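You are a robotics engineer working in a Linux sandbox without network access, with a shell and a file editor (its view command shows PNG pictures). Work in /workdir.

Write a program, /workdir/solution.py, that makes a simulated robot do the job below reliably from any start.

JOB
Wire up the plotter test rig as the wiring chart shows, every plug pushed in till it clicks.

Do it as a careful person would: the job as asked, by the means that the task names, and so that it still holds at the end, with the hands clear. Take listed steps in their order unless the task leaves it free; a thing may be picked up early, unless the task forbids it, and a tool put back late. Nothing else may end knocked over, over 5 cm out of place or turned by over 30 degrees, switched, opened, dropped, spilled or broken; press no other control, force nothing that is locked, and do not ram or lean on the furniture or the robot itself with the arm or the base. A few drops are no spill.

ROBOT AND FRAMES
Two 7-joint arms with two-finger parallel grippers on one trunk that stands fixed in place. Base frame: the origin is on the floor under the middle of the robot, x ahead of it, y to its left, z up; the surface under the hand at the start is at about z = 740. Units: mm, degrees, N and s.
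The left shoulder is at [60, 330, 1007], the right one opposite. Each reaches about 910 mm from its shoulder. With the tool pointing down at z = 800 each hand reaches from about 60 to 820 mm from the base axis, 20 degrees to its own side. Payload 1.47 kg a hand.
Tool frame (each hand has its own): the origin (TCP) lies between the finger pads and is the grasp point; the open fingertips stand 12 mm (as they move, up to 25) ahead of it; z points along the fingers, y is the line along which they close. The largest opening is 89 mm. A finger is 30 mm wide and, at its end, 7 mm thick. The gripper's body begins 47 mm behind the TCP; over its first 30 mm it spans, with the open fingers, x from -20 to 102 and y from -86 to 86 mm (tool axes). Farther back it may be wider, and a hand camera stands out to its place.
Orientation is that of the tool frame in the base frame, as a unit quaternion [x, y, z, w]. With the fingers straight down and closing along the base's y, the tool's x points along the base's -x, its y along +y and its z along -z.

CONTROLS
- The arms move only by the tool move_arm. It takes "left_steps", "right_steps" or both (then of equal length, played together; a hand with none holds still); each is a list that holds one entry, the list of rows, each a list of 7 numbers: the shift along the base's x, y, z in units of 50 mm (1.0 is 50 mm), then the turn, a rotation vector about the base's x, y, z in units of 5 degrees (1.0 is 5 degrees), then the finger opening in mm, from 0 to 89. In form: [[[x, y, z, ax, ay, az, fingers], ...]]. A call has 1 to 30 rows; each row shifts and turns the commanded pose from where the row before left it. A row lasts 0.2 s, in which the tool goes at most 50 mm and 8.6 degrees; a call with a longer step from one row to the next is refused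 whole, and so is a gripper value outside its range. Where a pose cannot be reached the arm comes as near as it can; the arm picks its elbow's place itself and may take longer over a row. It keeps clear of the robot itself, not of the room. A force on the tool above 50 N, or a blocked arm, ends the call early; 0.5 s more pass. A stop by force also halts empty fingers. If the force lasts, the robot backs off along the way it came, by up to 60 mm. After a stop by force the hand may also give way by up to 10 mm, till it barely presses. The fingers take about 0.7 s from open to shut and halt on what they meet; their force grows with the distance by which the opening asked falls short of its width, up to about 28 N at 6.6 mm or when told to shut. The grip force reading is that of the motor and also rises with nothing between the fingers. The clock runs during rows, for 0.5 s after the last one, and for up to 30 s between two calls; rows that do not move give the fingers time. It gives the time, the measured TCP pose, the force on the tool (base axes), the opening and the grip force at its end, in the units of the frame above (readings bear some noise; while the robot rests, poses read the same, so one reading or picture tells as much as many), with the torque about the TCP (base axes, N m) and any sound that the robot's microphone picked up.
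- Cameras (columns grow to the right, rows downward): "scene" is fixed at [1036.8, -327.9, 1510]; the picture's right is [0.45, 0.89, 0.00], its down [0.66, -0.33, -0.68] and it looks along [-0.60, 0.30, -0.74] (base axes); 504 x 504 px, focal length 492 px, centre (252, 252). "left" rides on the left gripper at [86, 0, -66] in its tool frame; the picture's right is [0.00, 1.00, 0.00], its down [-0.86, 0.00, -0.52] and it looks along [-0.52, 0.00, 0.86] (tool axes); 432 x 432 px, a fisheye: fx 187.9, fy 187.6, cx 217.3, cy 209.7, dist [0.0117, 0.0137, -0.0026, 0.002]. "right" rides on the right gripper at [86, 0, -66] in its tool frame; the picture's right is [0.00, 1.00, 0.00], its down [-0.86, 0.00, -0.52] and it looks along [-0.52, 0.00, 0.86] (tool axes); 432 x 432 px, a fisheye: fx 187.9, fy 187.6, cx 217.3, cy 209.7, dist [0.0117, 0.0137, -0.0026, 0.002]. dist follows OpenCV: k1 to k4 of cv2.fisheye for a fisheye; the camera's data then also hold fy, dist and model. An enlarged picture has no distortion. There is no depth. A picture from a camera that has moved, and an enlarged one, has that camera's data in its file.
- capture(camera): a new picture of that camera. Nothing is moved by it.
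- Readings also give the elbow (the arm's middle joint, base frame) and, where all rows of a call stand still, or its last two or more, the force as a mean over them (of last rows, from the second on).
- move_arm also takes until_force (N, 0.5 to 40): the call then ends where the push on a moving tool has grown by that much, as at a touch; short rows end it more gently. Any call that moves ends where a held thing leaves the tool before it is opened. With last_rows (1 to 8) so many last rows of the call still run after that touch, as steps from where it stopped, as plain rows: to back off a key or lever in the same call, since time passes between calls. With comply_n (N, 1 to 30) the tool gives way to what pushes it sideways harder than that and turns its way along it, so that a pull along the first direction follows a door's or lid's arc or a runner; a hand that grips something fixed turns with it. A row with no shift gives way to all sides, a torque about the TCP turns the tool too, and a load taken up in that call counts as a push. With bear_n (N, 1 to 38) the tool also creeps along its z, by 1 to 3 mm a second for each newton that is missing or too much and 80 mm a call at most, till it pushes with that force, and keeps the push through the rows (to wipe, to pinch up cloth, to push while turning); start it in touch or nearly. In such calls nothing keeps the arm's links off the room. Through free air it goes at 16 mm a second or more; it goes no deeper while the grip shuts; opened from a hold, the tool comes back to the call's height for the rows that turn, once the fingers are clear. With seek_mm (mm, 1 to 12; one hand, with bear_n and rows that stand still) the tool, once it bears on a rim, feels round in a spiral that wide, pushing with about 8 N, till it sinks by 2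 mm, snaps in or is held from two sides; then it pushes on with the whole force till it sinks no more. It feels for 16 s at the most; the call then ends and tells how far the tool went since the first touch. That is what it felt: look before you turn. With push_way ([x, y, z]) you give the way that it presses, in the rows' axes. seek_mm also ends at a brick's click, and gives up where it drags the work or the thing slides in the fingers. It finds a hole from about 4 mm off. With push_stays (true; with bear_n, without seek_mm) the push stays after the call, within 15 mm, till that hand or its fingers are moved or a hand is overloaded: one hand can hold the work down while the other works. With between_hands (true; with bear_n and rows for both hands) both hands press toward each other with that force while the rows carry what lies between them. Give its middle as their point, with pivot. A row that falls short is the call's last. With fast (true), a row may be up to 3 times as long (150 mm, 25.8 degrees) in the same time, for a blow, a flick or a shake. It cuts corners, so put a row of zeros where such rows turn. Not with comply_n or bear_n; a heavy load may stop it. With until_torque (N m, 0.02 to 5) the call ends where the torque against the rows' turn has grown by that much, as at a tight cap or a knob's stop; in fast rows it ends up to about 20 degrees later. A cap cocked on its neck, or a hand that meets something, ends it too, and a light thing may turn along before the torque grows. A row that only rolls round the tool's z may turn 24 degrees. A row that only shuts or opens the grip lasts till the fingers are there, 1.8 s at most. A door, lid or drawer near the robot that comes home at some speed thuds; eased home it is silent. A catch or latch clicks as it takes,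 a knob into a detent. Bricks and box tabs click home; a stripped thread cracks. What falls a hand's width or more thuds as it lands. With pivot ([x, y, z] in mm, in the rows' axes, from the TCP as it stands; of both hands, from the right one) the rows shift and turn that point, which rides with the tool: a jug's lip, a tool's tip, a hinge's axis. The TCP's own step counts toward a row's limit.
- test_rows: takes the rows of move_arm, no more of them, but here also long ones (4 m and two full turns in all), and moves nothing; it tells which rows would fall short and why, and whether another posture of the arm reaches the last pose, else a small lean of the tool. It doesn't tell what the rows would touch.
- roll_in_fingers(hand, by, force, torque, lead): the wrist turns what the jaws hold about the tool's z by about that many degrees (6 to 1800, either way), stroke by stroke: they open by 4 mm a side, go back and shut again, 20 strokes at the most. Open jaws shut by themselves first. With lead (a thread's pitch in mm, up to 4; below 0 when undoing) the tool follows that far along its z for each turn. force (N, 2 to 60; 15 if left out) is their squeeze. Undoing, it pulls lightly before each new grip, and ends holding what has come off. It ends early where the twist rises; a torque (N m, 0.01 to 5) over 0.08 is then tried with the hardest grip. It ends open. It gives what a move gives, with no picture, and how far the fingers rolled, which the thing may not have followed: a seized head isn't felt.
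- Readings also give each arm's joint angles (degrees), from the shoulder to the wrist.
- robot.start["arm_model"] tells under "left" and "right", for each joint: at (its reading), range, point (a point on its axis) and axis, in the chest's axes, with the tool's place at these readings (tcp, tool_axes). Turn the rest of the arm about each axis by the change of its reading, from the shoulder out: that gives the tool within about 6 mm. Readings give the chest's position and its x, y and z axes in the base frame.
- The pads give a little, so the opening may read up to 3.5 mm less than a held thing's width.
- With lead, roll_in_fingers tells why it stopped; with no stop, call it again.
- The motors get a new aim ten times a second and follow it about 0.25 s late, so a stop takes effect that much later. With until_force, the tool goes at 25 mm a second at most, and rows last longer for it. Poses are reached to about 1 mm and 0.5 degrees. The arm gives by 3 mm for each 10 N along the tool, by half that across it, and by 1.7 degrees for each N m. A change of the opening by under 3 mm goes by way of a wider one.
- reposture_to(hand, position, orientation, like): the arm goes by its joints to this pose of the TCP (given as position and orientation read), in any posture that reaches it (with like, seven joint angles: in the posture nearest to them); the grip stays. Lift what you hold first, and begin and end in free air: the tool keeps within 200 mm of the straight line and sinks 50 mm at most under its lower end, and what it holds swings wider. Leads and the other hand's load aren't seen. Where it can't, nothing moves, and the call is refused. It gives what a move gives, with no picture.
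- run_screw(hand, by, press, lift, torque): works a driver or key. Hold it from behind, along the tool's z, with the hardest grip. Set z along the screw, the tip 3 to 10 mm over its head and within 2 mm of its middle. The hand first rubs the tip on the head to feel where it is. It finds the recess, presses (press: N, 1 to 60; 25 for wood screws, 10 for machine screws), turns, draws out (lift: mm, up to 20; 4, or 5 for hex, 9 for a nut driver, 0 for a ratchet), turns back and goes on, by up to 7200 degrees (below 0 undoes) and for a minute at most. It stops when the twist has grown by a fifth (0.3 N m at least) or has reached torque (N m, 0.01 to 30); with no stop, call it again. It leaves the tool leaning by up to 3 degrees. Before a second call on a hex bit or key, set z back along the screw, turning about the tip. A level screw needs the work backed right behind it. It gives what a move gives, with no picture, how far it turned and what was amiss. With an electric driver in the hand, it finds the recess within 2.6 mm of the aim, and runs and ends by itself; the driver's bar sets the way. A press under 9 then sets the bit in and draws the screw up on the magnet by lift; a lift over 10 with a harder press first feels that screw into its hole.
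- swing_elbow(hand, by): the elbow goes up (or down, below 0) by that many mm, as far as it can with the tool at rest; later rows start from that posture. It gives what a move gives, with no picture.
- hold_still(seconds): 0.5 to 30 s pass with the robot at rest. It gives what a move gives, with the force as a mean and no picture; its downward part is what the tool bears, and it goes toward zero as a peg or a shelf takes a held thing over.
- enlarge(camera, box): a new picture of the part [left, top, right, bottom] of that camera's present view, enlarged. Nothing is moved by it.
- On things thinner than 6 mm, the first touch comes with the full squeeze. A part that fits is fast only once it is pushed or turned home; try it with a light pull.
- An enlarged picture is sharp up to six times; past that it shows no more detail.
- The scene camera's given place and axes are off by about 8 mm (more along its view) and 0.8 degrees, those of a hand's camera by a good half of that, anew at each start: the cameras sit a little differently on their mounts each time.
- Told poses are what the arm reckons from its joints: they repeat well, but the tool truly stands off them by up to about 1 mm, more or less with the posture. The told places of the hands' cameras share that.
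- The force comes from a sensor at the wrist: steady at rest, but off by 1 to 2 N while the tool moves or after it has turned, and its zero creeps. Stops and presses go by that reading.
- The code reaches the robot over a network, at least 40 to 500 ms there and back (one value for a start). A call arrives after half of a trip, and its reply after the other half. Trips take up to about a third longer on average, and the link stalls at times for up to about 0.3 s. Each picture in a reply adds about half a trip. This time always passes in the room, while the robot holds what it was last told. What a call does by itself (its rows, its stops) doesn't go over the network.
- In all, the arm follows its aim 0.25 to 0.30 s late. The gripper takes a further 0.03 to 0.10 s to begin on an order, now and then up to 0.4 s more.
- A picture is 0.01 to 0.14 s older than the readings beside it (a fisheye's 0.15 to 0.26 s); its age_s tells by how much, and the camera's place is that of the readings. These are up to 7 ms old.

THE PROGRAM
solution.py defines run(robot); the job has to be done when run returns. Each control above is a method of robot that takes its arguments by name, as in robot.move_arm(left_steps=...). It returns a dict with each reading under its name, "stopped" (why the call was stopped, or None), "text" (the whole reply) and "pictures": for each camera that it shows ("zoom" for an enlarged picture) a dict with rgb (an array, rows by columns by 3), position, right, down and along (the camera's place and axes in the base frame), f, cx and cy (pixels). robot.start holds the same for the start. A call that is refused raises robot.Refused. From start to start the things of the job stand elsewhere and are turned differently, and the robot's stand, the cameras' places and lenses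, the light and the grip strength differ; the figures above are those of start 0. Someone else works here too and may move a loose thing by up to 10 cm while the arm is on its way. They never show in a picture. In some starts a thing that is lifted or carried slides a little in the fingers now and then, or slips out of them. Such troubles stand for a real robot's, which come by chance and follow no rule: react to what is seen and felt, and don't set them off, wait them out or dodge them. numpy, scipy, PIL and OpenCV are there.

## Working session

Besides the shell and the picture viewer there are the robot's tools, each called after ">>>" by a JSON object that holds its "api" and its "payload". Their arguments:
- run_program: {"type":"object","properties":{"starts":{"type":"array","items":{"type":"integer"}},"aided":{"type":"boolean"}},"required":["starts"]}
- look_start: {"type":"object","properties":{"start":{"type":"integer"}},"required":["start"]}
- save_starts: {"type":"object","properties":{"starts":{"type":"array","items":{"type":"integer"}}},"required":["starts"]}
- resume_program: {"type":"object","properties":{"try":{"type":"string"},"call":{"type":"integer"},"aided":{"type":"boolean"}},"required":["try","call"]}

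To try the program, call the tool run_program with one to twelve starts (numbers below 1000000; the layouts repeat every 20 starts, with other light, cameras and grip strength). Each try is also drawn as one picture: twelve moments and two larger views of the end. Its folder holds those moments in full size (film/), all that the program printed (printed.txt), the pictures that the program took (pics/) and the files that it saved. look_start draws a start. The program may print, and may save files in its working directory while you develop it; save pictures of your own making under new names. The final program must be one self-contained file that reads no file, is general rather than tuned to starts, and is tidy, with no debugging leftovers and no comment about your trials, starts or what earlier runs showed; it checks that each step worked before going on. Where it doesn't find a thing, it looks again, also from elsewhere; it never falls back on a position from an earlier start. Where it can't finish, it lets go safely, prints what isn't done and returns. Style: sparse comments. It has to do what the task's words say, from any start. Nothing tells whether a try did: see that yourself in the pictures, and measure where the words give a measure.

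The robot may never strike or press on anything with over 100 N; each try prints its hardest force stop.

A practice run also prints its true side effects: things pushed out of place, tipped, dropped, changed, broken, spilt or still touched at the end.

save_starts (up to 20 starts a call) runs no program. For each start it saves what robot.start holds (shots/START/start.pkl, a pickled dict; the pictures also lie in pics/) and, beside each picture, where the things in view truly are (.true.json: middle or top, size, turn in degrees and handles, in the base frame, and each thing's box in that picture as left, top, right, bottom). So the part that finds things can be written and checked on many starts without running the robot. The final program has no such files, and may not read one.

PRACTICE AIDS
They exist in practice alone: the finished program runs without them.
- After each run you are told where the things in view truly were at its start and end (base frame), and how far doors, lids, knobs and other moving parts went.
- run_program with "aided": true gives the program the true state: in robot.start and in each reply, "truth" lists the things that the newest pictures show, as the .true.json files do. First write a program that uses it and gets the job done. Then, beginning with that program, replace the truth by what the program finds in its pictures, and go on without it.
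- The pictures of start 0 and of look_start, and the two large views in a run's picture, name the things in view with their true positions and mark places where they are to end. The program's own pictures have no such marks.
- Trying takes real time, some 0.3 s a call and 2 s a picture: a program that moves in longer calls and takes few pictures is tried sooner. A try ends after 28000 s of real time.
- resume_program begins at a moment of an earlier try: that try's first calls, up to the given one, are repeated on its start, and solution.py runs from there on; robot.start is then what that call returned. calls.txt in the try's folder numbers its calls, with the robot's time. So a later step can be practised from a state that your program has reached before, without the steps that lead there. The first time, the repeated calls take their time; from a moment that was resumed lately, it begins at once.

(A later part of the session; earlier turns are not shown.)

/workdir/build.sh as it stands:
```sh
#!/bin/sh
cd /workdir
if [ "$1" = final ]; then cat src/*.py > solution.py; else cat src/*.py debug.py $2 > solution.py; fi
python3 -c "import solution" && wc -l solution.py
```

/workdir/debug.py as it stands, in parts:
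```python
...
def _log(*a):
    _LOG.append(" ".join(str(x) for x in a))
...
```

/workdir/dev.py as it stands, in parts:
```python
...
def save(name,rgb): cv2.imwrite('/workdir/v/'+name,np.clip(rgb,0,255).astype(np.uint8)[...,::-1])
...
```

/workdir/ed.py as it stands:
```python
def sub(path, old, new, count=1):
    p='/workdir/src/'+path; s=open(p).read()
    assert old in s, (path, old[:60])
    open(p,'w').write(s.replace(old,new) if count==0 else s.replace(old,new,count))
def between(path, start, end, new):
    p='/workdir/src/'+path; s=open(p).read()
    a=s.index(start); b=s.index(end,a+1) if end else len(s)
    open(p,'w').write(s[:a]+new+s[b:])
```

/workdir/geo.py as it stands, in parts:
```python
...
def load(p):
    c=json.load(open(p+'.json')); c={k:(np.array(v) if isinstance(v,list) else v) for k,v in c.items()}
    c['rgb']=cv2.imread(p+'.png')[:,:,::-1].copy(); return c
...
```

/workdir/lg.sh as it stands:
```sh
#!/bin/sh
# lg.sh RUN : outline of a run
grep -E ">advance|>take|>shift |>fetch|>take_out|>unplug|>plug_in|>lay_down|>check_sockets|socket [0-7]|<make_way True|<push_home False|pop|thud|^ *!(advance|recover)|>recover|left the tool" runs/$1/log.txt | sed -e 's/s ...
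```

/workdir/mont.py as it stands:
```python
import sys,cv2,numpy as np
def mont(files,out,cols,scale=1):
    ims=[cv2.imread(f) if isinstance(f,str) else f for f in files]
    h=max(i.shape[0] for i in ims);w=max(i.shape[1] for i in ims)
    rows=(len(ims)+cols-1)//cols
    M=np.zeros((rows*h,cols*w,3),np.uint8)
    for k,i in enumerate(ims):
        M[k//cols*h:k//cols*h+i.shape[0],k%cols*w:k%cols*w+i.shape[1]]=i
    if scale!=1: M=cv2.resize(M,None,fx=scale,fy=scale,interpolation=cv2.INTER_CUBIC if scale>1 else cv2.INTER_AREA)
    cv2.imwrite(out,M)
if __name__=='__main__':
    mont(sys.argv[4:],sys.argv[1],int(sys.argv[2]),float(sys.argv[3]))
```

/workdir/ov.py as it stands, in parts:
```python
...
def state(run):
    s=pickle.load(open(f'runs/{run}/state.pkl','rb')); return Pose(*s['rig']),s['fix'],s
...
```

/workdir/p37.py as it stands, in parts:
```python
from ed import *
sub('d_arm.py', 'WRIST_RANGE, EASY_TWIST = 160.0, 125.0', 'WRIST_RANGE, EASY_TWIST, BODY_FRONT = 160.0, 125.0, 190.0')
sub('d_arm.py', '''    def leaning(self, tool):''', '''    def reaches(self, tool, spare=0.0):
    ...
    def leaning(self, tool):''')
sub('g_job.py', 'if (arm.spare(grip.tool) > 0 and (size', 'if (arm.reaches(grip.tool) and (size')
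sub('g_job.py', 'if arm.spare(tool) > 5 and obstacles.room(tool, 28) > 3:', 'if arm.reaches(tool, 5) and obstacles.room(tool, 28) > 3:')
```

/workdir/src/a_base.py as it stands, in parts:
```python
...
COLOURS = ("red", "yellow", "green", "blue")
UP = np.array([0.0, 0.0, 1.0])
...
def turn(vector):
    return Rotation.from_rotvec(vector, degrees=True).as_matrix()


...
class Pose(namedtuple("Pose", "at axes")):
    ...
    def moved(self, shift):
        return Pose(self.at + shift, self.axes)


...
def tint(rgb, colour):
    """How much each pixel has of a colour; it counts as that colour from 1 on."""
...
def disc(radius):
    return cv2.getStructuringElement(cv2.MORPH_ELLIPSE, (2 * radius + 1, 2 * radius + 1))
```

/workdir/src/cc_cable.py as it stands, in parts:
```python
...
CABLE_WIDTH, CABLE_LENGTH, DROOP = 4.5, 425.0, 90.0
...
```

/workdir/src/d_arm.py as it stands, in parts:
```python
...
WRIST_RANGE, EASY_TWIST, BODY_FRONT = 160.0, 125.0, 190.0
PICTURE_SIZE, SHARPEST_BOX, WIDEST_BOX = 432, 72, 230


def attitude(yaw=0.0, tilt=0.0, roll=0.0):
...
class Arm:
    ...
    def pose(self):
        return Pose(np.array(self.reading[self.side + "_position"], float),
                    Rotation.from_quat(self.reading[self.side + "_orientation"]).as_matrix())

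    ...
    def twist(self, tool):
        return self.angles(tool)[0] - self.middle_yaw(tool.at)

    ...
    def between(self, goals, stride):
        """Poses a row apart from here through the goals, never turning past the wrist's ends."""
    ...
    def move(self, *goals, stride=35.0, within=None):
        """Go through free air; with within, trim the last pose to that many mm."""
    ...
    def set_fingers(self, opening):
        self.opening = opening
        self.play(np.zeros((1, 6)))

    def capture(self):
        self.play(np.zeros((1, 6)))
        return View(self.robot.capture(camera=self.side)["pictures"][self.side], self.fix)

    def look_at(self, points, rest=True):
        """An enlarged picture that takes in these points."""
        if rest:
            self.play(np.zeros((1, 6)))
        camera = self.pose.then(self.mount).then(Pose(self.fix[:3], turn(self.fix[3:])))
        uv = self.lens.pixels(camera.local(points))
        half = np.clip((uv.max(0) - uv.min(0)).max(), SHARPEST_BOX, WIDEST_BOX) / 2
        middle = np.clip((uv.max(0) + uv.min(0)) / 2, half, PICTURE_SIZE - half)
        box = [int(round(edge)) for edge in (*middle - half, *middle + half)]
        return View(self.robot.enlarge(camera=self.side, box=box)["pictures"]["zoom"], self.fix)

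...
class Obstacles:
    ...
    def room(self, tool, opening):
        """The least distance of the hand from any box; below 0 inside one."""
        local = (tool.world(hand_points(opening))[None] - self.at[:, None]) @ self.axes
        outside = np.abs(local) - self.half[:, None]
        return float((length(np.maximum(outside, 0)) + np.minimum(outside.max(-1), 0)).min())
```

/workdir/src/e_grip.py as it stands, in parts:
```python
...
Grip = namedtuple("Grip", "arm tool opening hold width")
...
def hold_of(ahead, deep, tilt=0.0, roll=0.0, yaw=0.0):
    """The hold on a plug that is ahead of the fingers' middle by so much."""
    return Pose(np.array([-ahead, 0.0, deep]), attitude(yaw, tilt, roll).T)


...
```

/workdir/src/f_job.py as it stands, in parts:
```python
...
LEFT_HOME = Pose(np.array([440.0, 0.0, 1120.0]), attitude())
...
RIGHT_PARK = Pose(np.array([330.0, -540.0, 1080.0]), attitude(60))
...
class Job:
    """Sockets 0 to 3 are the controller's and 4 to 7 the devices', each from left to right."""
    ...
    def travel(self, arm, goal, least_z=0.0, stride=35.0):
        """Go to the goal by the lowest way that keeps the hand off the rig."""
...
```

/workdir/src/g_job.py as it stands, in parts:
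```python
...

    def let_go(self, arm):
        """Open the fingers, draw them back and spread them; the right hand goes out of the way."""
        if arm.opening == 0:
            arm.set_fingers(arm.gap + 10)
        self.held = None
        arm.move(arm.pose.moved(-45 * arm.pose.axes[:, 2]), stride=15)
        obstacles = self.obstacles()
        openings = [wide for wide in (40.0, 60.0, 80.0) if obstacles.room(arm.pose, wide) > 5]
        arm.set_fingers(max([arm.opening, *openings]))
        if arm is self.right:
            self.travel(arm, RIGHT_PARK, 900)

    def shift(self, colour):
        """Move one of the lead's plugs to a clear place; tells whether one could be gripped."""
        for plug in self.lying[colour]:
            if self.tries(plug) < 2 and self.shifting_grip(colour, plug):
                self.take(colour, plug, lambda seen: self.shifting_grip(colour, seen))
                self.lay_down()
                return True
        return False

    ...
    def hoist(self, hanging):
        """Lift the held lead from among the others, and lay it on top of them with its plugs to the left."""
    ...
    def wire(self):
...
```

View /workdir/v/a.png

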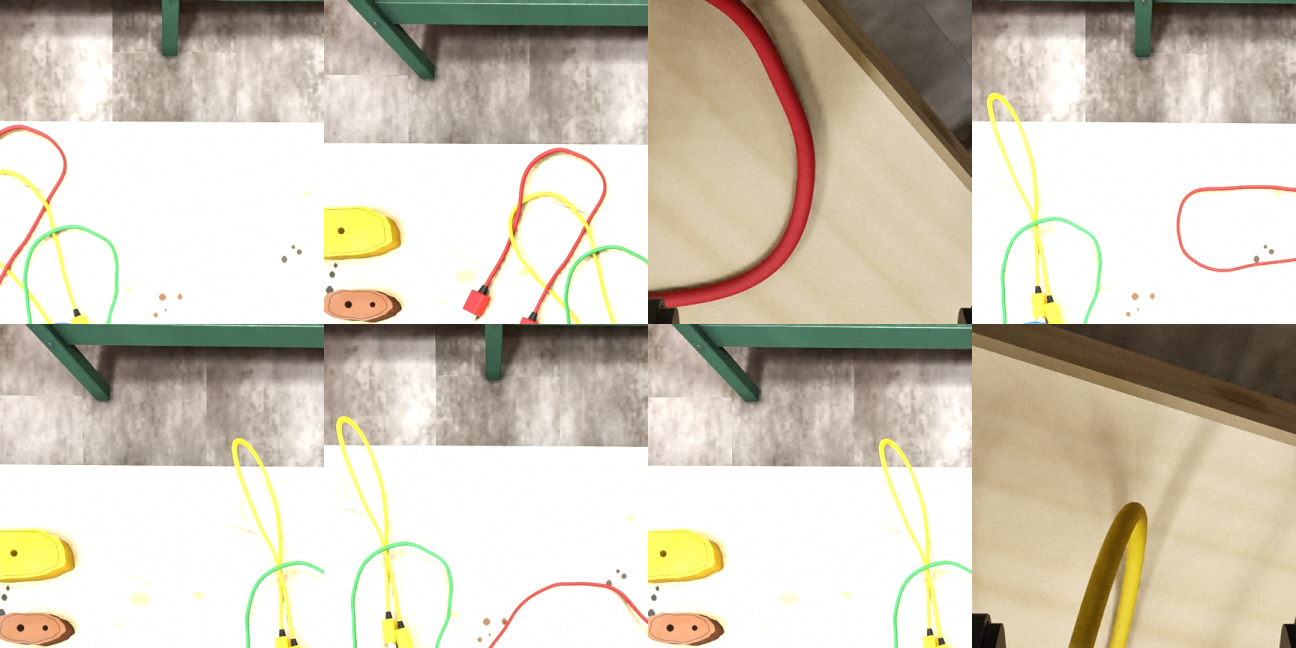

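View /workdir/v/b.png

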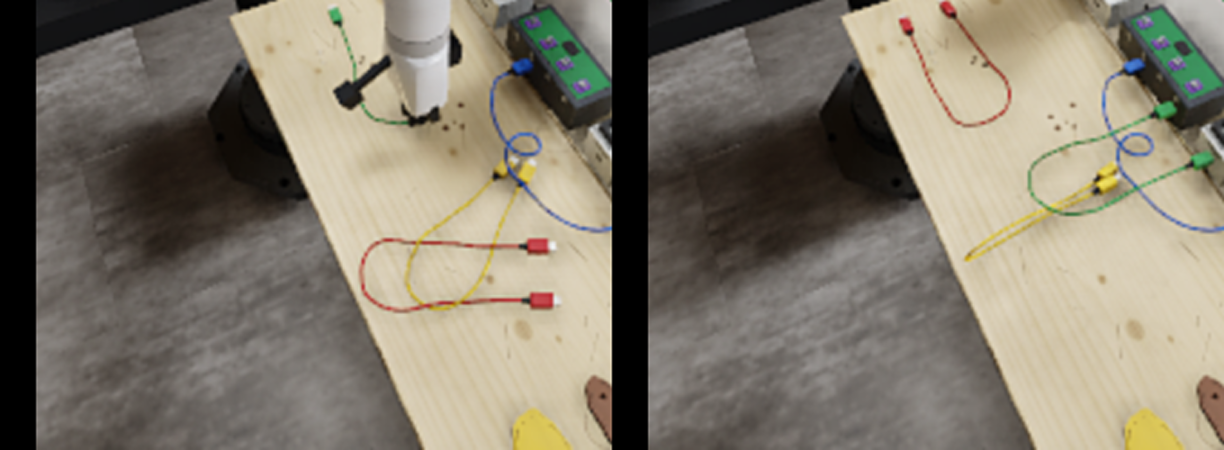

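```bash
cd /workdir && sed -n 788,802p runs/041_start229/calls.txt | tr '\n' ';'; cat > mkres2.py <<'EOF'
import sys,pickle
s=pickle.load(open(f'runs/{sys.argv[1]}/state.pkl','rb'))
open('eres.py','w').write(f'''
def _snap(robot, name, arm):
    from PIL import Image
    robot.hold_still(seconds=0.5)
    a = robot.capture(camera=arm.side)["pictures"][arm.side]["rgb"]
    sc = robot.start["pictures"]["scene"]
    d = arm.pose.at - [0, 0, 20] - np.array(sc["position"])
    u = sc["cx"] + sc["f"] * (d @ sc["right"]) / (d @ sc["along"]); v = sc["cy"] + sc["f"] * (d @ sc["down"]) / (d @ sc["along"])
    u, v = int(np.clip(u, 70, 434)), int(np.clip(v, 70, 434))
    b = robot.enlarge(camera="scene", box=[u - 70, v - 70, u + 70, v + 70])["pictures"]["zoom"]["rgb"]
    Image.fromarray(np.vstack([a, cv2.resize(b, (432, 432))])).save(name + ".png")
def _exp(robot):
    st = robot.start
    op = lambda side: 0.0 if st[side + "_grasp_force"] > 10 else float(min(st[side + "_finger_gap"], 89))
    start = dict(robot.move_arm(left_steps=[[[0,0,0,0,0,0,op("left")]]], right_steps=[[[0,0,0,0,0,0,op("right")]]]))
    start["pictures"] = {{side: robot.capture(camera=side)["pictures"][side] for side in ("left", "right", "scene")}}
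    robot.start = start
    job = Job(robot)
    job.left.opening, job.right.opening = op("left"), op("right")
    job.rig = Pose(np.array({s['rig'][0].tolist()}), np.array({s['rig'][1].tolist()}))
    job.xs = np.array({s['xs'].tolist()})
    job.left.fix = np.array({s['fix'].tolist()})
    job.wanted = {s['wanted']}
    job.seated = {sys.argv[2]}
    job.cables = {{c: np.zeros((0, 3)) for c in COLOURS}}
''' + open(sys.argv[3]).read() + '''
_run = _exp
''')
EOF
cat > body1.py <<'EOF'
    arm = job.right
    job.held = "yellow", Grip(arm, None, 32, hold_of(0, 22.4, 0, 0, 180), 4.5)
    _snap(robot, "s0", arm)
    play = arm.play
    n = [0]
    def p(steps, **k):
        r = play(steps, **k)
        if len(steps) in (10,) : _snap(robot, "s1", arm)
        return r
    arm.play = p
    def let_go(arm):
        arm.play = play
        _snap(robot, "s2", arm)
        arm.set_fingers(arm.gap + 10)
        arm.move(arm.pose.moved(-45 * arm.pose.axes[:, 2]), stride=15)
        _snap(robot, "s3", arm)
        arm.set_fingers(80.0)
        _snap(robot, "s4", arm)
        arm.move(arm.pose.moved(90 * UP))
        _snap(robot, "s5", arm)
    job.let_go = let_go
    job.hoist(242.91)
EOF
python3 mkres2.py 041_start229 '{1,2,3,4,6,7}' body1.py && ./build.sh dev eres.py
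```

```text
788 1227.5 s move_arm;789 1229.4 s move_arm;790 1230.6 s move_arm;791 1237.6 s move_arm;792 1241.9 s move_arm;793 1244.7 s move_arm;794 1250.6 s move_arm;795 1251.9 s move_arm;796 1254.2 s move_arm;797 1255.3 s move_arm;798 1256.6 s move_arm;799 1258.0 s move_arm;800 1259.7 s move_arm;801 1264.9 s move_arm;802 1268.3 s move_arm;1604 solution.py
```

>>> {"api": "resume_program", "payload": {"try": "041_start229", "call": 790, "aided": true}}

```text
start 229: the program ran to its end; ended at 1280 s after 33 calls; force stops 0; side effects: none; picture: runs/042_start229/film.png
truly, at the start (base frame, mm): yellow lead middle [752.0, 11.0, 744.0]; yellow plug middle [654.0, 95.0, 746.0], turned 35.0 degrees; yellow plug middle [708.0, 133.0, 746.0], turned 35.0 degrees; blue lead middle [407.0, -89.0, 742.0]; blue plug middle [376.0, 37.0, 746.0], turned -1.0 degrees; blue plug middle [442.0, 36.0, 746.0], turned -1.0 degrees; red lead middle [773.0, -35.0, 744.0]; red plug middle [799.0, 93.0, 747.0], turned -26.0 degrees; red plug middle [858.0, 62.0, 746.0], turned -27.0 degrees; green lead middle [532.0, -19.0, 743.0]; green plug middle [539.0, 110.0, 746.0], turned -18.0 degrees; green plug middle [602.0, 90.0, 746.0], turned -18.0 degrees; wiring chart middle [593.0, 393.0, 873.0], turned 1.0 degrees; hand granulator crank middle [750.0, 677.0, 988.0], turned to 0.0 degrees (shut 0.0, open 360.0)
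truly, at the end (base frame, mm): yellow lead middle [525.0, -42.0, 746.0]; yellow plug middle [403.0, -45.0, 746.0], turned 90.0 degrees; yellow plug middle [399.0, -70.0, 747.0], turned 105.0 degrees; blue lead middle [696.0, 139.0, 765.0]; blue plug middle [829.0, 201.0, 778.0], turned 177.0 degrees; blue plug middle [575.0, 201.0, 778.0], turned -179.0 degrees; red lead middle [489.0, 91.0, 758.0]; red plug middle [360.0, 201.0, 779.0], turned 0.0 degrees; red plug middle [615.0, 201.0, 778.0], turned 0.0 degrees; green lead middle [693.0, 77.0, 759.0]; green plug middle [655.0, 200.0, 778.0], turned -1.0 degrees; green plug middle [739.0, 201.0, 778.0], turned -2.0 degrees; wiring chart middle [593.0, 393.0, 873.0], turned 1.0 degrees
truly, parts that move: hand granulator crank turns from 0 (shut) to 360 (open) degrees: 0 at the start, 0 to 0 on the way, 0 at the end
seated [1, 2, 3, 4, 6, 7] t 1232
```

```bash
cd /workdir; R=runs/042_start229; python3 mont.py v/a.png 6 0.6 $R/s0.png $R/s1.png $R/s2.png $R/s3.png $R/s4.png $R/s5.png
```

```text
(no output)
```

View /workdir/v/a.png

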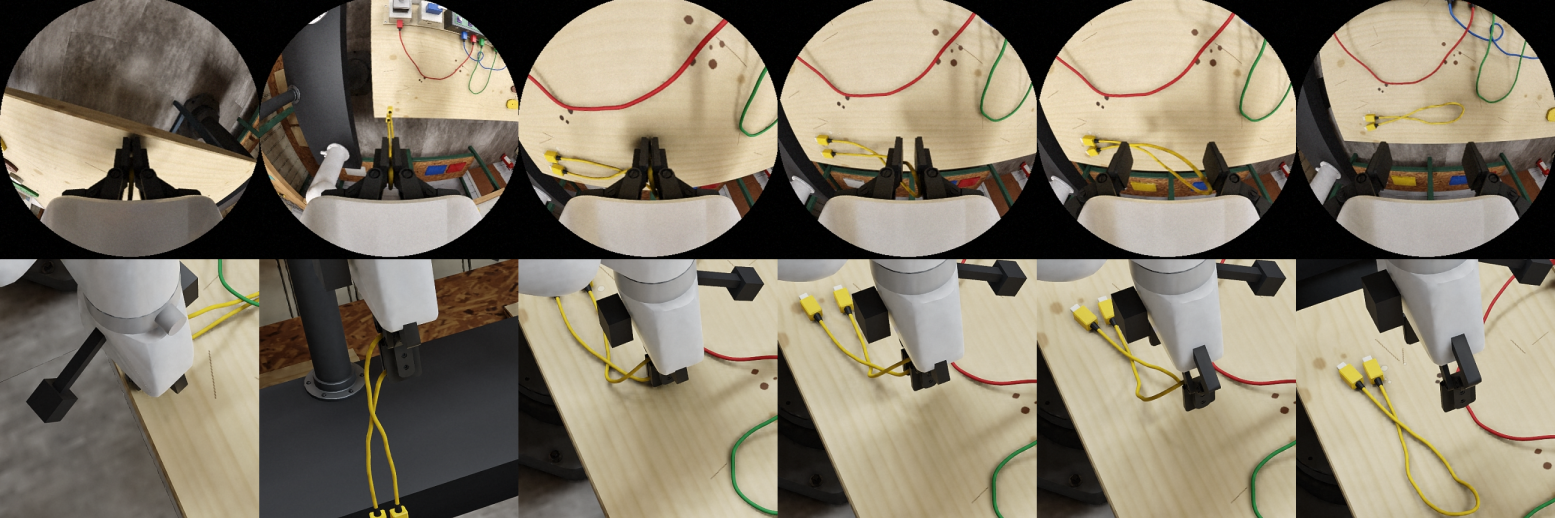

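```bash
cd /workdir && python3 - <<'EOF'
import cv2,numpy as np
R='runs/042_start229/'
ims=[]
for n in ('s2','s3','s4'):
    a=cv2.imread(R+n+'.png')
    top=cv2.resize(a[210:360,110:410],None,fx=1.6,fy=1.6,interpolation=cv2.INTER_CUBIC)
    top=(255*(top/255)**0.6).astype(np.uint8)
    b=cv2.resize(a[432+110:432+290,120:320],(480,432),interpolation=cv2.INTER_CUBIC)
    b=(255*(b/255)**0.6).astype(np.uint8)
    ims.append(np.vstack([top,b]))
cv2.imwrite('v/a.png',np.hstack(ims))
EOF
cat src/cc_cable.py; grep -n "def coloured" -B1 -A12 src/*.py; grep -n "def colour_mask\|def mask_of\|def colourness" -A14 src/*.py | head -50
```

```text
# ---------------------------------------------------------------- cables

CABLE_WIDTH, CABLE_LENGTH, DROOP = 4.5, 425.0, 90.0
RAISED_Z = TABLE_Z + PLUG_HEIGHT
SPINE = lattice([0], np.arange(BOOT_END + 1, NOSE_END, 1.5), [0])


def cable_z(points, boots):
    """How high a cable is at these places, if it hangs from those boots of seated plugs."""
    share = (1 + np.cos(np.pi * np.minimum(distances(points, boots) / DROOP, 1))) / 2
    return TABLE_Z + CABLE_WIDTH / 2 + (SOCKET_Z - CABLE_WIDTH / 2) * share


def on_ray(points, view, z):
    """The places at height z that look the same as the points."""
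    rays = view.pose.at - points
    return points + rays * (z - points[:, 2:]) / rays[:, 2:]


def coloured(views, points, colour):
    """Which points of a patch of the table show that colour, each in the sharpest view of it."""
    mask = np.zeros(points.shape[:-1], bool)
    for view in sorted(views, key=lambda view: view.focal[0]):
        seen = view.sees(points)
        tints = tint(view.sample(points), colour)[seen]
        wood = np.median(tints) if colour == "yellow" and seen.any() else np.inf
        mask[seen] = tints > np.clip(wood + 1, 0.2, 1)
    return mask


def cable_points(views, colour, sheet, boots, lying):
    """Points on that cable, in views from one place; lying holds each colour's loose plugs."""
    points = sheet.points.copy()
    points[..., 2] = cable_z(points, boots)
    mask = coloured(views, points, colour)
    mask = np.any([blob for blob, _ in blobs(mask)] + [mask & False], axis=0)
    raised = cv2.morphologyEx(mask.astype(np.uint8), cv2.MORPH_OPEN, disc(4))[mask] > 0
    points = points[mask]
    keep = np.ones(len(points), bool)
    for other, plugs in lying.items():
        for plug in plugs:
            if other == colour:
                for z in TABLE_Z + np.array([2, 6, 10, 14]):
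                    keep &= (np.abs(plug.local(on_ray(points, views[0], z))) > [11.5, 16.5, 11]).any(1)
            else:
                top = plug.world(SPINE) + 5 * UP
                across = top[np.any([tint(view.sample(top), colour) > 1 for view in views], axis=0)]
                raised |= distances(on_ray(points, views[0], RAISED_Z), across) < 26
    raised &= points[:, 2] < RAISED_Z
    points[raised] = on_ray(points[raised], views[0], RAISED_Z)
    return points[keep]


def straight_stretch(points, near, strands):
    """The pose of the cable at a point, with the rest of it to the left, or None at a bend or fork."""
    radius, widest = (11, 3.5) if strands == 1 else (18, 30)
    around = points[length(points - near) < radius, :2]
    if len(around) < 15:
        return None
    spread, ways = np.linalg.eigh(np.cov(around.T))
    if spread[0] > widest or spread[1] < radius ** 2 / 4.8:
        return None
    middle = np.array([*around.mean(0), TABLE_Z + CABLE_WIDTH / 2])
    return min((Pose(middle, turn([0, 0, heading(way)])) for way in (ways[:, 1], -ways[:, 1])),
               key=lambda spot: sweep(spot, points))


def sweep(pose, points):
    """How far to the right of the pose the cable lies on the whole."""
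    return pose.local(points)[:, 0].mean() if len(points) else 0.0
src/cc_cable.py-21-
src/cc_cable.py:22:def coloured(views, points, colour):
src/cc_cable.py-23-    """Which points of a patch of the table show that colour, each in the sharpest view of it."""
src/cc_cable.py-24-    mask = np.zeros(points.shape[:-1], bool)
src/cc_cable.py-25-    for view in sorted(views, key=lambda view: view.focal[0]):
src/cc_cable.py-26-        seen = view.sees(points)
src/cc_cable.py-27-        tints = tint(view.sample(points), colour)[seen]
src/cc_cable.py-28-        wood = np.median(tints) if colour == "yellow" and seen.any() else np.inf
src/cc_cable.py-29-        mask[seen] = tints > np.clip(wood + 1, 0.2, 1)
src/cc_cable.py-30-    return mask
src/cc_cable.py-31-
src/cc_cable.py-32-
src/cc_cable.py-33-def cable_points(views, colour, sheet, boots, lying):
src/cc_cable.py-34-    """Points on that cable, in views from one place; lying holds each colour's loose plugs."""
```

View /workdir/v/a.png

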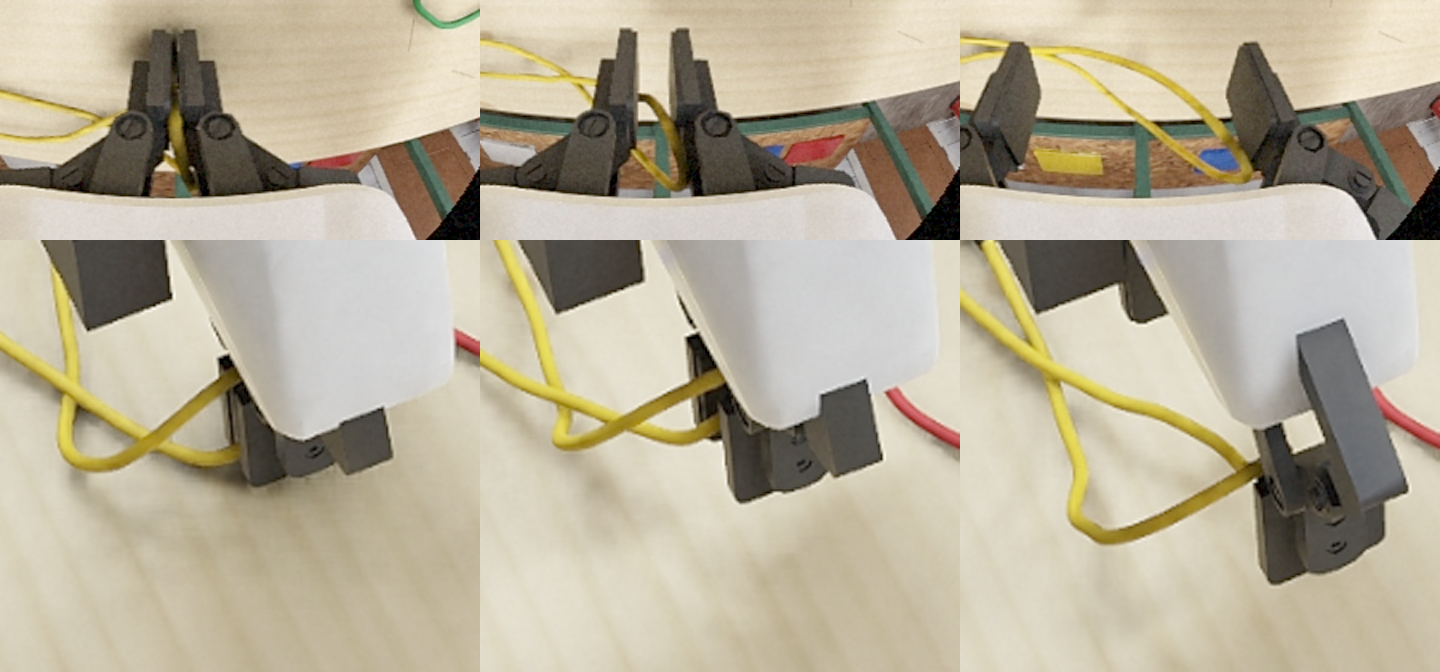

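```bash
cd /workdir && grep -n "def tint" -A16 src/*.py | cut -d- -f3- | cut -c1-140; grep -n "def lattice" -A4 src/a_base.py; grep -n "def disc" -A2 src/*.py;  grep -n "def sample" -A10 src/a_base.py; grep -n "class Sheet" -A14 src/*.py | cut -c1-150; grep -n "class Pose" -A22 src/a_base.py
```

```text
src/a_base.py:140:def tint(rgb, colour):
    """How much each pixel has of a colour; it counts as that colour from 1 on."""
    r, g, b = np.moveaxis(rgb, -1, 0)
    top = rgb.max(-1) + 25.0
    if colour == "red":
        return (r - np.maximum(g, b) - 1.5 * np.maximum(g - b, 0)) / top / 0.17
    if colour == "green":
        return (g - np.maximum(r, b) - 2) / top / 0.09
    if colour == "blue":
        return (b - np.maximum(r, g) - np.maximum(r - g, 0) - 4) / top / 0.11
    if colour == "purple":
        return (b - g) / top / 0.05
    return ((np.minimum(r, g) - b) / top - 0.25) / 0.17


def blobs(mask):
    count, labels, stats, _ = cv2.connectedComponentsWithStats(mask.astype(np.uint8))
57:def lattice(*ranges):
58-    return np.array(list(itertools.product(*ranges)), float)
59-
60-
61-class Pose(namedtuple("Pose", "at axes")):
src/a_base.py:160:def disc(radius):
src/a_base.py-161-    return cv2.getStructuringElement(cv2.MORPH_ELLIPSE, (2 * radius + 1, 2 * radius + 1))
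109:    def sample(self, points):
110-        return look_up(self.rgb, self.project(points))
111-
112-
113-def look_up(image, uv):
114-    uv = np.clip(uv, -9, 9999).astype(np.float32)
115-    return cv2.remap(image, uv[..., 0], uv[..., 1], cv2.INTER_LINEAR).reshape(uv.shape[:-1] + image.shape[2:])
116-
117-
118-class Sheet:
119-    """A grid of points on the x-y plane of a pose, for looking at that plane squarely."""
src/a_base.py:118:class Sheet:
src/a_base.py-119-    """A grid of points on the x-y plane of a pose, for looking at that plane squarely."""
src/a_base.py-120-
src/a_base.py-121-    def __init__(self, pose, x_range, y_range, step):
src/a_base.py-122-        self.pose, self.step = pose, step
src/a_base.py-123-        self.corner = np.array([x_range[0], y_range[1]], float)
src/a_base.py-124-        columns, rows = np.meshgrid(np.arange(round((x_range[1] - x_range[0]) / step) + 1),
src/a_base.py-125-                                    np.arange(round((y_range[1] - y_range[0]) / step) + 1))
src/a_base.py-126-        self.points = self.point(np.dstack([columns, rows]))
src/a_base.py-127-
src/a_base.py-128-    def point(self, uv):
src/a_base.py-129-        xy = self.corner + np.asarray(uv, float) * [self.step, -self.step]
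src/a_base.py-130-        return self.pose.world(np.concatenate([xy, np.zeros_like(xy[..., :1])], -1))
src/a_base.py-131-
src/a_base.py-132-    def pixel(self, points):
61:class Pose(namedtuple("Pose", "at axes")):
62-    def world(self, local):
63-        return np.asarray(local, float) @ self.axes.T + self.at
64-
65-    def local(self, world):
66-        return (np.asarray(world, float) - self.at) @ self.axes
67-
68-    def then(self, other):
69-        return Pose(self.world(other.at), self.axes @ other.axes)
70-
71-    def inverse(self):
72-        return Pose(-self.at @ self.axes, self.axes.T)
73-
74-    def moved(self, shift):
75-        return Pose(self.at + shift, self.axes)
76-
77-
78-class View:
79-    """A picture with its camera; fix is the error of the camera's mount (shift, turn)."""
80-
81-    def __init__(self, picture, fix):
82-        self.rgb = np.asarray(picture["rgb"], np.float32)
83-        self.focal = np.array([picture["f"], picture.get("fy") or picture["f"]])
```

```bash
cd /workdir && cp -r src old/src_041 && cat > p38.py <<'EOF'
from ed import *
sub('d_arm.py', '''PICTURE_SIZE, SHARPEST_BOX, WIDEST_BOX = 432, 72, 230
''', '''PICTURE_SIZE, SHARPEST_BOX, WIDEST_BOX = 432, 72, 230
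BY_FINGERS = np.s_[225:335, 100:335]  # in the hand's picture
''')
sub('d_arm.py', '''    def look_at(self, points, rest=True):''', '''    def carries(self, colour):
        """Whether a cable hangs on the hand: its colour stays by the fingers as the hand turns."""
        before = tint(self.capture().rgb[BY_FINGERS], colour) > 1
        self.move(Pose(self.pose.at, turn([0, 0, -np.copysign(35, self.twist(self.pose))]) @ self.pose.axes))
        after = tint(self.capture().rgb[BY_FINGERS], colour) > 1
        return cv2.dilate(before.astype(np.uint8), disc(3))[after].sum() > 40

    def shed(self, colour):
        """Rise, and tip off a loop of the lead that has caught on a finger."""
        high = self.pose.moved(150 * UP)
        for tilt in (40, -40, 55, -55):
            self.move(high)
            if not self.carries(colour):
                return
            self.move(Pose(high.at, high.axes @ turn([0, tilt, 0])))
            for opening in (25.0, 89.0):
                self.set_fingers(opening)

    def look_at(self, points, rest=True):''')
between('g_job.py', '    def let_go(self, arm):', '    def shift(self, colour):', '''    def let_go(self, arm):
        """Open the fingers, draw them back and spread them; the right hand goes out of the way."""
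        if arm.opening == 0:
            arm.set_fingers(arm.gap + 10)
        held, self.held = self.held, None
        arm.move(arm.pose.moved(-45 * arm.pose.axes[:, 2]), stride=15)
        obstacles = self.obstacles()
        openings = [wide for wide in (40.0, 60.0, 80.0) if obstacles.room(arm.pose, wide) > 5]
        arm.set_fingers(max([arm.opening, *openings]))
        if held and held[1].width == CABLE_WIDTH:
            arm.shed(held[0])
        if arm is self.right:
            self.travel(arm, RIGHT_PARK, 900)

''')
EOF
python3 p38.py && cat >> debug.py <<'EOF'
def _carries(self, colour):
    before = tint(self.capture().rgb[BY_FINGERS], colour) > 1
    self.move(Pose(self.pose.at, turn([0, 0, -np.copysign(35, self.twist(self.pose))]) @ self.pose.axes))
    after = tint(self.capture().rgb[BY_FINGERS], colour) > 1
    n = cv2.dilate(before.astype(np.uint8), disc(3))[after].sum()
    _log("carries", self.side, colour, before.sum(), after.sum(), n)
    if n > 40: print("CARRIES", self.side, colour, n)
    return n > 40
Arm.carries = _carries
EOF
cat > body1.py <<'EOF'
    arm = job.right
    job.held = "yellow", Grip(arm, None, 32, hold_of(0, 22.4, 0, 0, 180), 4.5)
    def shed(colour):
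        high = arm.pose.moved(15 * UP)
        for k, tilt in enumerate((40, -40, 55, -55)):
            arm.move(high)
            c = arm.carries(colour)
            _snap(robot, f"s{2*k}", arm)
            if not c: return
            high = high.moved(40 * UP)
            arm.move(Pose(high.at, high.axes @ turn([0, tilt, 0])))
            for opening in (25.0, 89.0):
                arm.set_fingers(opening)
            _snap(robot, f"s{2*k+1}", arm)
    arm.shed = shed
    job.hoist(242.91)
EOF
python3 mkres2.py 041_start229 '{1,2,3,4,6,7}' body1.py && ./build.sh dev eres.py
```

```text
1628 solution.py
```

>>> {"api": "resume_program", "payload": {"try": "041_start229", "call": 790, "aided": true}}

```text
start 229: the program ran to its end; ended at 1295 s after 39 calls; force stops 0; side effects: none; picture: runs/043_start229/film.png
truly, at the start (base frame, mm): yellow lead middle [752.0, 11.0, 744.0]; yellow plug middle [654.0, 95.0, 746.0], turned 35.0 degrees; yellow plug middle [708.0, 133.0, 746.0], turned 35.0 degrees; blue lead middle [407.0, -89.0, 742.0]; blue plug middle [376.0, 37.0, 746.0], turned -1.0 degrees; blue plug middle [442.0, 36.0, 746.0], turned -1.0 degrees; red lead middle [773.0, -35.0, 744.0]; red plug middle [799.0, 93.0, 747.0], turned -26.0 degrees; red plug middle [858.0, 62.0, 746.0], turned -27.0 degrees; green lead middle [532.0, -19.0, 743.0]; green plug middle [539.0, 110.0, 746.0], turned -18.0 degrees; green plug middle [602.0, 90.0, 746.0], turned -18.0 degrees; wiring chart middle [593.0, 393.0, 873.0], turned 1.0 degrees; hand granulator crank middle [750.0, 677.0, 988.0], turned to 0.0 degrees (shut 0.0, open 360.0)
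truly, at the end (base frame, mm): yellow lead middle [522.0, -54.0, 746.0]; yellow plug middle [400.0, -44.0, 746.0], turned 86.0 degrees; yellow plug middle [396.0, -73.0, 747.0], turned 103.0 degrees; blue lead middle [696.0, 139.0, 765.0]; blue plug middle [829.0, 201.0, 778.0], turned 177.0 degrees; blue plug middle [575.0, 201.0, 778.0], turned -179.0 degrees; red lead middle [489.0, 91.0, 758.0]; red plug middle [360.0, 201.0, 779.0], turned 0.0 degrees; red plug middle [615.0, 201.0, 778.0], turned 0.0 degrees; green lead middle [693.0, 77.0, 759.0]; green plug middle [655.0, 200.0, 778.0], turned -1.0 degrees; green plug middle [739.0, 201.0, 778.0], turned -2.0 degrees; wiring chart middle [593.0, 393.0, 873.0], turned 1.0 degrees
truly, parts that move: hand granulator crank turns from 0 (shut) to 360 (open) degrees: 0 at the start, 0 to 0 on the way, 0 at the end
CARRIES right yellow 800
seated [1, 2, 3, 4, 6, 7] t 1232
```

```bash
cd /workdir; R=runs/043_start229; grep -v "capture\|enlarge\|hold_still" $R/log.txt | tail -14 | cut -c1-130; python3 mont.py v/a.png 4 0.6 $R/s*.png 2>/dev/null || ls $R
```

```text
    #9 t1255 r n2 [540.4, -16.4, 785.8] F [0.3, -0.3, 0.1] g 2.8     el [324, -362, 1141]
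    #10 t1257 r n6 [540.5, -15.1, 765.0] F [-0.1, -0.2, 1.0] g 2.8 ['until_force'] stopped in row 6 (right hand): the force on the
    #11 t1258 r n1 [540.5, -15.3, 767.0] F [0.0, 0.4, -0.1] g 2.8     el [329, -361, 1130]
    >let_go [right]
      #13 t1261 r n3 [540.0, -15.5, 811.9] F [0.1, 0.3, -0.5] g 12.9     el [318, -363, 1152]
      #15 t1263 r n1 [540.3, -15.2, 827.2] F [-0.3, 0.3, -0.1] g 79.4     el [314, -363, 1158]
      #18 t1267 r n5 [540.9, -15.5, 826.3] F [0.1, 0.1, 0.2] g 79.4     el [309, -356, 1168]
carries right yellow 2381 1435 800
      #24 t1274 r n10 [540.0, -14.8, 867.0] F [0.1, 0.4, -0.3] g 79.4     el [292, -500, 1084]
      #30 t1282 r n6 [540.2, -15.3, 866.6] F [0.4, 0.3, -0.5] g 88.5     el [307, -365, 1170]
      #33 t1285 r n5 [539.2, -15.1, 866.3] F [-0.2, 0.4, -0.9] g 88.5     el [297, -355, 1185]
carries right yellow 821 952 23
      #39 t1295 r n18 [331.8, -540.6, 1080.1] F [0.0, 0.4, 0.1] g 88.5     el [-66, -527, 1191]
rig P([594.7 214.3 740. ] [ 0.   0.  -0.3]) [ -60.   -20.    20.    60.  -234.5 -144.7  144.9  235. ] [3.08, 5.96, -8.26, -0.36, 0
```

View /workdir/v/a.png

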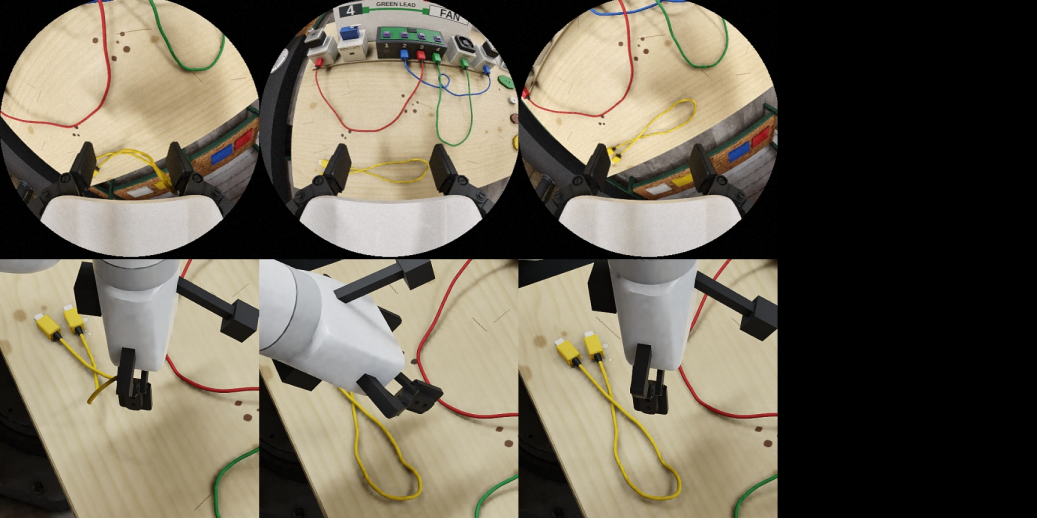

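```bash
cd /workdir && sed -i 's/\[after\].sum() > 40/[after].sum() > 100/' src/d_arm.py && sed -i 's/n > 40/n > 100/' debug.py && cat > body1.py <<'EOF'
    arm = job.right
    job.held = "yellow", Grip(arm, None, 32, hold_of(0, 22.4, 0, 0, 180), 4.5)
    job.hoist(242.91)
    job.wire()
    job.travel(job.left, LEFT_HOME)
EOF
python3 mkres2.py 041_start229 '{1,2,3,4,6,7}' body1.py && ./build.sh dev eres.py
```

```text
1617 solution.py
```

>>> {"api": "resume_program", "payload": {"try": "041_start229", "call": 790, "aided": true}}

```text
start 229: the program ran to its end; ended at 1522 s after 196 calls; force stops 0; side effects: none; picture: runs/044_start229/film.png
truly, at the start (base frame, mm): yellow lead middle [752.0, 11.0, 744.0]; yellow plug middle [654.0, 95.0, 746.0], turned 35.0 degrees; yellow plug middle [708.0, 133.0, 746.0], turned 35.0 degrees; blue lead middle [407.0, -89.0, 742.0]; blue plug middle [376.0, 37.0, 746.0], turned -1.0 degrees; blue plug middle [442.0, 36.0, 746.0], turned -1.0 degrees; red lead middle [773.0, -35.0, 744.0]; red plug middle [799.0, 93.0, 747.0], turned -26.0 degrees; red plug middle [858.0, 62.0, 746.0], turned -27.0 degrees; green lead middle [532.0, -19.0, 743.0]; green plug middle [539.0, 110.0, 746.0], turned -18.0 degrees; green plug middle [602.0, 90.0, 746.0], turned -18.0 degrees; wiring chart middle [593.0, 393.0, 873.0], turned 1.0 degrees; hand granulator crank middle [750.0, 677.0, 988.0], turned to 0.0 degrees (shut 0.0, open 360.0)
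truly, at the end (base frame, mm): yellow lead middle [495.0, 77.0, 758.0]; yellow plug middle [450.0, 201.0, 779.0], turned 0.0 degrees; yellow plug middle [535.0, 201.0, 778.0], turned 0.0 degrees; blue lead middle [696.0, 139.0, 765.0]; blue plug middle [829.0, 201.0, 778.0], turned 177.0 degrees; blue plug middle [575.0, 201.0, 778.0], turned -179.0 degrees; red lead middle [488.0, 91.0, 757.0]; red plug middle [360.0, 201.0, 778.0], turned 1.0 degrees; red plug middle [615.0, 201.0, 778.0], turned -1.0 degrees; green lead middle [694.0, 77.0, 759.0]; green plug middle [655.0, 200.0, 778.0], turned -1.0 degrees; green plug middle [739.0, 201.0, 778.0], turned -2.0 degrees
truly, parts that move: hand granulator crank turns from 0 (shut) to 360 (open) degrees: 0 at the start, 0 to 0 on the way, 0 at the end
seated [0, 1, 2, 3, 4, 5, 6, 7] t 1522
```

```bash
cd /workdir && cat ol.sh | head -8; ls -d runs/*_start{9,29,49,69,109,129} 2>/dev/null | tr '\n' ' '; for d in $(ls -d runs/*_start{69,109,129} 2>/dev/null | tail -3); do echo; echo $d; grep "^ *>hover \[blue\|^ *>hoist\|^  *!advance" $d/log.txt | head -7 | sed 's/^ *//; s/ o[0-9]* h\[[^]]*\]//' | tr '\n' ' '; done; echo; sed -n 40,125p runs/041_start229/log.txt | grep -v "enlarge\|fits\|close_look\|checked_plugs\|capture" | sed 's/^ *//; s/ el \[[^]]*\]//' | cut -c1-125 | sed -n 1,42p
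```

```text
#!/bin/sh
# ol.sh RUN... : one line for each step
for r in "$@"; do echo "== $r"; ./lg.sh $r 100 | grep -v "socket [0-7]" | sed -e 's/, P(\[\([-0-9. ]*\)\] \[[-0-9.]* *[-0-9.]* *[-0-9.]* /(\1|/; s/>shift \[\([a-z]*\),.*/>shift/; s/>take \[[a-z]*/>take/; s/#\([0-9]*\) t[0-9]* . n8 .*pop/pop#\1/; s/>fetch.*/>fetch/; s/ \[\]//' | tr '\n' ';' | sed 's/; >advance/\n>adv/g; s/; >/ /g' | cut -c1-420; echo; done
runs/009_start9 runs/012_start9 runs/015_start9 runs/016_start9 runs/021_start29 runs/023_start49 runs/024_start49 runs/025_start49 runs/026_start69 runs/030_start109 runs/030_start129 
runs/026_start69
>hover [blue, G(left [442.6  25.3 766.7] [-1.3  0.  -0. ] sp227)] >hover [blue, G(left [492.2  52.5 766.7] [85.5  0.  -0. ] sp202)] >hoist [243.20] >hoist [244.24] !advance the yellow lead is no longer where it was seen !advance the yellow lead is no longer where it was seen >hoist [304.81] 
runs/030_start109
>hover [blue, G(left [442.9  25.  766.7] [-0.9  0.  -0. ] sp226)] >hover [blue, G(left [473.5  48.  766.7] [91.8  0.  -0. ] sp215)] >hoist [241.80] >hoist [239.95] >hoist [256.16] >hoist [243.37] >hoist [262.19] 
runs/030_start129
>hover [blue, G(left [442.   26.1 766.7] [-1.4  0.  -0. ] sp228)] >hover [blue, G(left [474.8  49.1 766.7] [90.7  0.  -0. ] sp215)] >hoist [243.55] >hoist [241.17] >hoist [284.67] >hoist [268.46] 
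>plugging_grip [blue, P([376.3  38.5 746.4] [ 0.  0. -2.]), 1]
<plugging_grip G(left [376.   27.5 766.7] [-2.  0. -0.] o28 h[-11.    0.   20.2] sp279)
>rearrange [blue, True]
>fetch [blue]
>hover [blue, G(left [ 449.3 -129.2  764.7] [-13.   0.  -0.] o32 h[-0.   0.  22.4] sp114)]
#47 t65 l n11 [449.8, -129.2, 834.2] F [1.2, -0.1, 0.3] g 39.9    
>close_on [blue, G(left [ 449.3 -129.2  764.7] [-13.   0.  -0.] o32 h[-0.   0.  22.4] sp114), 1]
#50 t68 l n3 [450.3, -129.0, 784.8] F [0.5, -0.7, 0.6] g 31.8    
#51 t70 l n1 [449.3, -129.9, 784.8] F [0.5, -0.3, 0.3] g 31.8    
#52 t71 l n5 [449.1, -128.8, 764.9] F [0.0, 0.4, 0.9] g 31.8 ['until_force']   
#53 t73 l n1 [449.0, -128.7, 764.9] F [-0.3, 0.1, -0.3] g 3.5    
>hoist [273.85]
#54 t79 l n28 [333.2, -14.6, 1095.5] F [0.0, 0.1, -0.8] g 3.1    
#55 t82 l n10 [333.5, -14.7, 1095.5] F [-0.7, 0.2, -1.6] g 3.1    
#56 t89 l n27 [563.6, -13.7, 797.7] F [-0.5, 0.8, -0.6] g 3.1    
>set_down [P([563.7 -15.5 766.4] [ 127.  -127.6   -0. ])]
#57 t90 l n2 [563.3, -15.8, 786.7] F [-0.5, 0.4, -0.3] g 3.1    
#58 t92 l n6 [564.0, -16.6, 767.1] F [0.2, -0.3, 0.0] g 3.1 ['until_force'] stopped in row 6 (left hand): the force on the to
#59 t93 l n1 [564.2, -16.5, 769.0] F [-0.2, -0.2, 0.0] g 3.1    
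>let_go [left]
#61 t96 l n3 [563.4, -16.4, 813.7] F [0.1, -0.2, -0.2] g 13.3    
<fetch True
<rearrange True
<pick False
>advance [blue]
>pick [blue, 1]
>look_over [blue]
#63 t101 l n9 [595.3, 184.8, 971.3] F [0.5, -0.3, -0.2] g 88.9    
>plugging_grip [blue, P([304.9  -9.7 744.5] [ 0.   0.  83.1]), 1]
<plugging_grip G(left [315.8 -11.  766.7] [83.1  0.  -0. ] o28 h[-11.    0.   20.2] sp290)
>rearrange [blue, True]
>fetch [blue]
>hover [blue, G(right [521.6  23.1 768.3] [235.1 -20.   -0. ] o32 h[-0.   0.  27.8] sp103)]
#73 t113 l n14 [329.3, 440.6, 1130.1] F [0.1, -0.6, 0.1] g 88.9    
#74 t118 r n25 [543.0, 10.0, 834.9] F [-0.2, 0.2, 0.4] g 39.9    
>close_on [blue, G(right [521.6  23.1 768.3] [235.1 -20.   -0. ] o32 h[-0.   0.  27.8] sp103), 1]
#77 t122 r n3 [527.0, 19.2, 787.2] F [0.3, 0.4, 0.6] g 31.8    
#78 t124 r n5 [521.5, 23.7, 768.3] F [0.6, -0.1, 0.1] g 31.8 ['until_force']   
#79 t125 r n1 [521.5, 23.9, 768.1] F [0.1, 0.0, -0.2] g 2.8    
>hoist [241.32]
#80 t132 r n28 [332.8, 5.1, 1066.2] F [0.5, 0.3, 0.0] g 2.8    
#81 t135 r n10 [333.3, 5.1, 1066.2] F [0.0, 0.1, 0.1] g 2.8    
```

```bash
cd /workdir && sed -n 22,42p runs/041_start229/log.txt | grep -v "enlarge" | sed 's/^ *//; s/ el \[[^]]*\]//' | cut -c1-150; grep -n "^ *>advance" runs/041_start229/log.txt | head -3; grep -n "checked_plugs\|close_look\|fits" runs/041_start229/log.txt | sed -n 1,32p | sed 's/: */:/' | cut -c1-130
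```

```text
#27 t42 l n6 [594.6, 158.3, 903.2] F [0.6, 0.0, -0.5] g 88.9    
#34 t49 l n7 [575.2, 274.4, 1099.3] F [0.4, -0.3, -0.5] g 88.9    
>wire []
>advance [blue]
>pick [blue, 1]
>look_over [blue]
#37 t54 l n7 [595.1, 185.0, 970.1] F [0.4, -0.3, 0.2] g 88.9    
>checked_plugs [[V, V, V, V, V, V], blue]
>close_look [blue, P([384.9  38.5 746.5] [  0.   0. -24.])]
fits 0.83 0.64 0.12 0.20
29:  >advance [blue]
70:  >advance [blue]
112:  >advance [blue]
39:>checked_plugs [[V, V, V, V, V, V], blue]
40:>close_look [blue, P([384.9  38.5 746.5] [  0.   0. -24.])]
42:fits 0.83 0.64 0.12 0.20
43:<close_look [P([376.3  38.5 746.4] [ 0.  0. -2.]), V]
44:<checked_plugs [P([376.3  38.5 746.4] [ 0.  0. -2.])]
80:>checked_plugs [[V, V, V, V, V, V], blue]
81:>close_look [blue, P([309.9  -7.2 746.5] [ 0.   0.  88.7])]
83:fits 0.77 0.58 0.40 0.60
84:<close_look [P([304.9  -9.7 744.5] [ 0.   0.  83.1]), V]
85:<checked_plugs [P([304.9  -9.7 744.5] [ 0.   0.  83.1])]
122:>checked_plugs [[V, V, V, V, V, V], blue]
123:>close_look [blue, P([511.5 -25.3 746.5] [ 0.  0. 62.])]
125:fits 0.11 0.08
126:<close_look [None, V]
127:>close_look [blue, P([380.5 -15.7 746.5] [ 0.  0. 89.])]
129:fits 0.07 0.06 0.77 0.65
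130:<close_look [P([375.2 -17.1 745.1] [ 0.   0.  82.6]), V]
131:<checked_plugs [P([375.2 -17.1 745.1] [ 0.   0.  82.6])]
141:>close_look [blue, P([375.2 -17.1 745.1] [ 0.   0.  82.6])]
143:fits 0.84 0.61 0.84 0.61
144:<close_look [P([375.7 -17.  746.5] [ 0.   0.  82.4]), V]
163:fits 1.00
190:fits 0.80 0.74 0.53 0.16 0.72 0.74 0.61 0.76 0.22 0.59 0.72 0.75 0.55 0.20 0.18 0.51 0.53 0.29 0.42 0.17 0.76 0.29 0.52 0.27 0
211:>checked_plugs [[V, V, V, V, V, V], blue]
212:<checked_plugs []
218:>checked_plugs [[V, V, V, V], blue]
219:<checked_plugs []
225:>checked_plugs [[V, V, V, V], blue]
226:>close_look [blue, P([518.   91.7 746.5] [ 0.   0.  88.9])]
228:fits 0.35 0.41 0.39 0.72
229:<close_look [P([517.1  90.2 742.7] [ 0.  0. 89.]), V]
230:<checked_plugs [P([517.1  90.2 742.7] [ 0.  0. 89.])]
```

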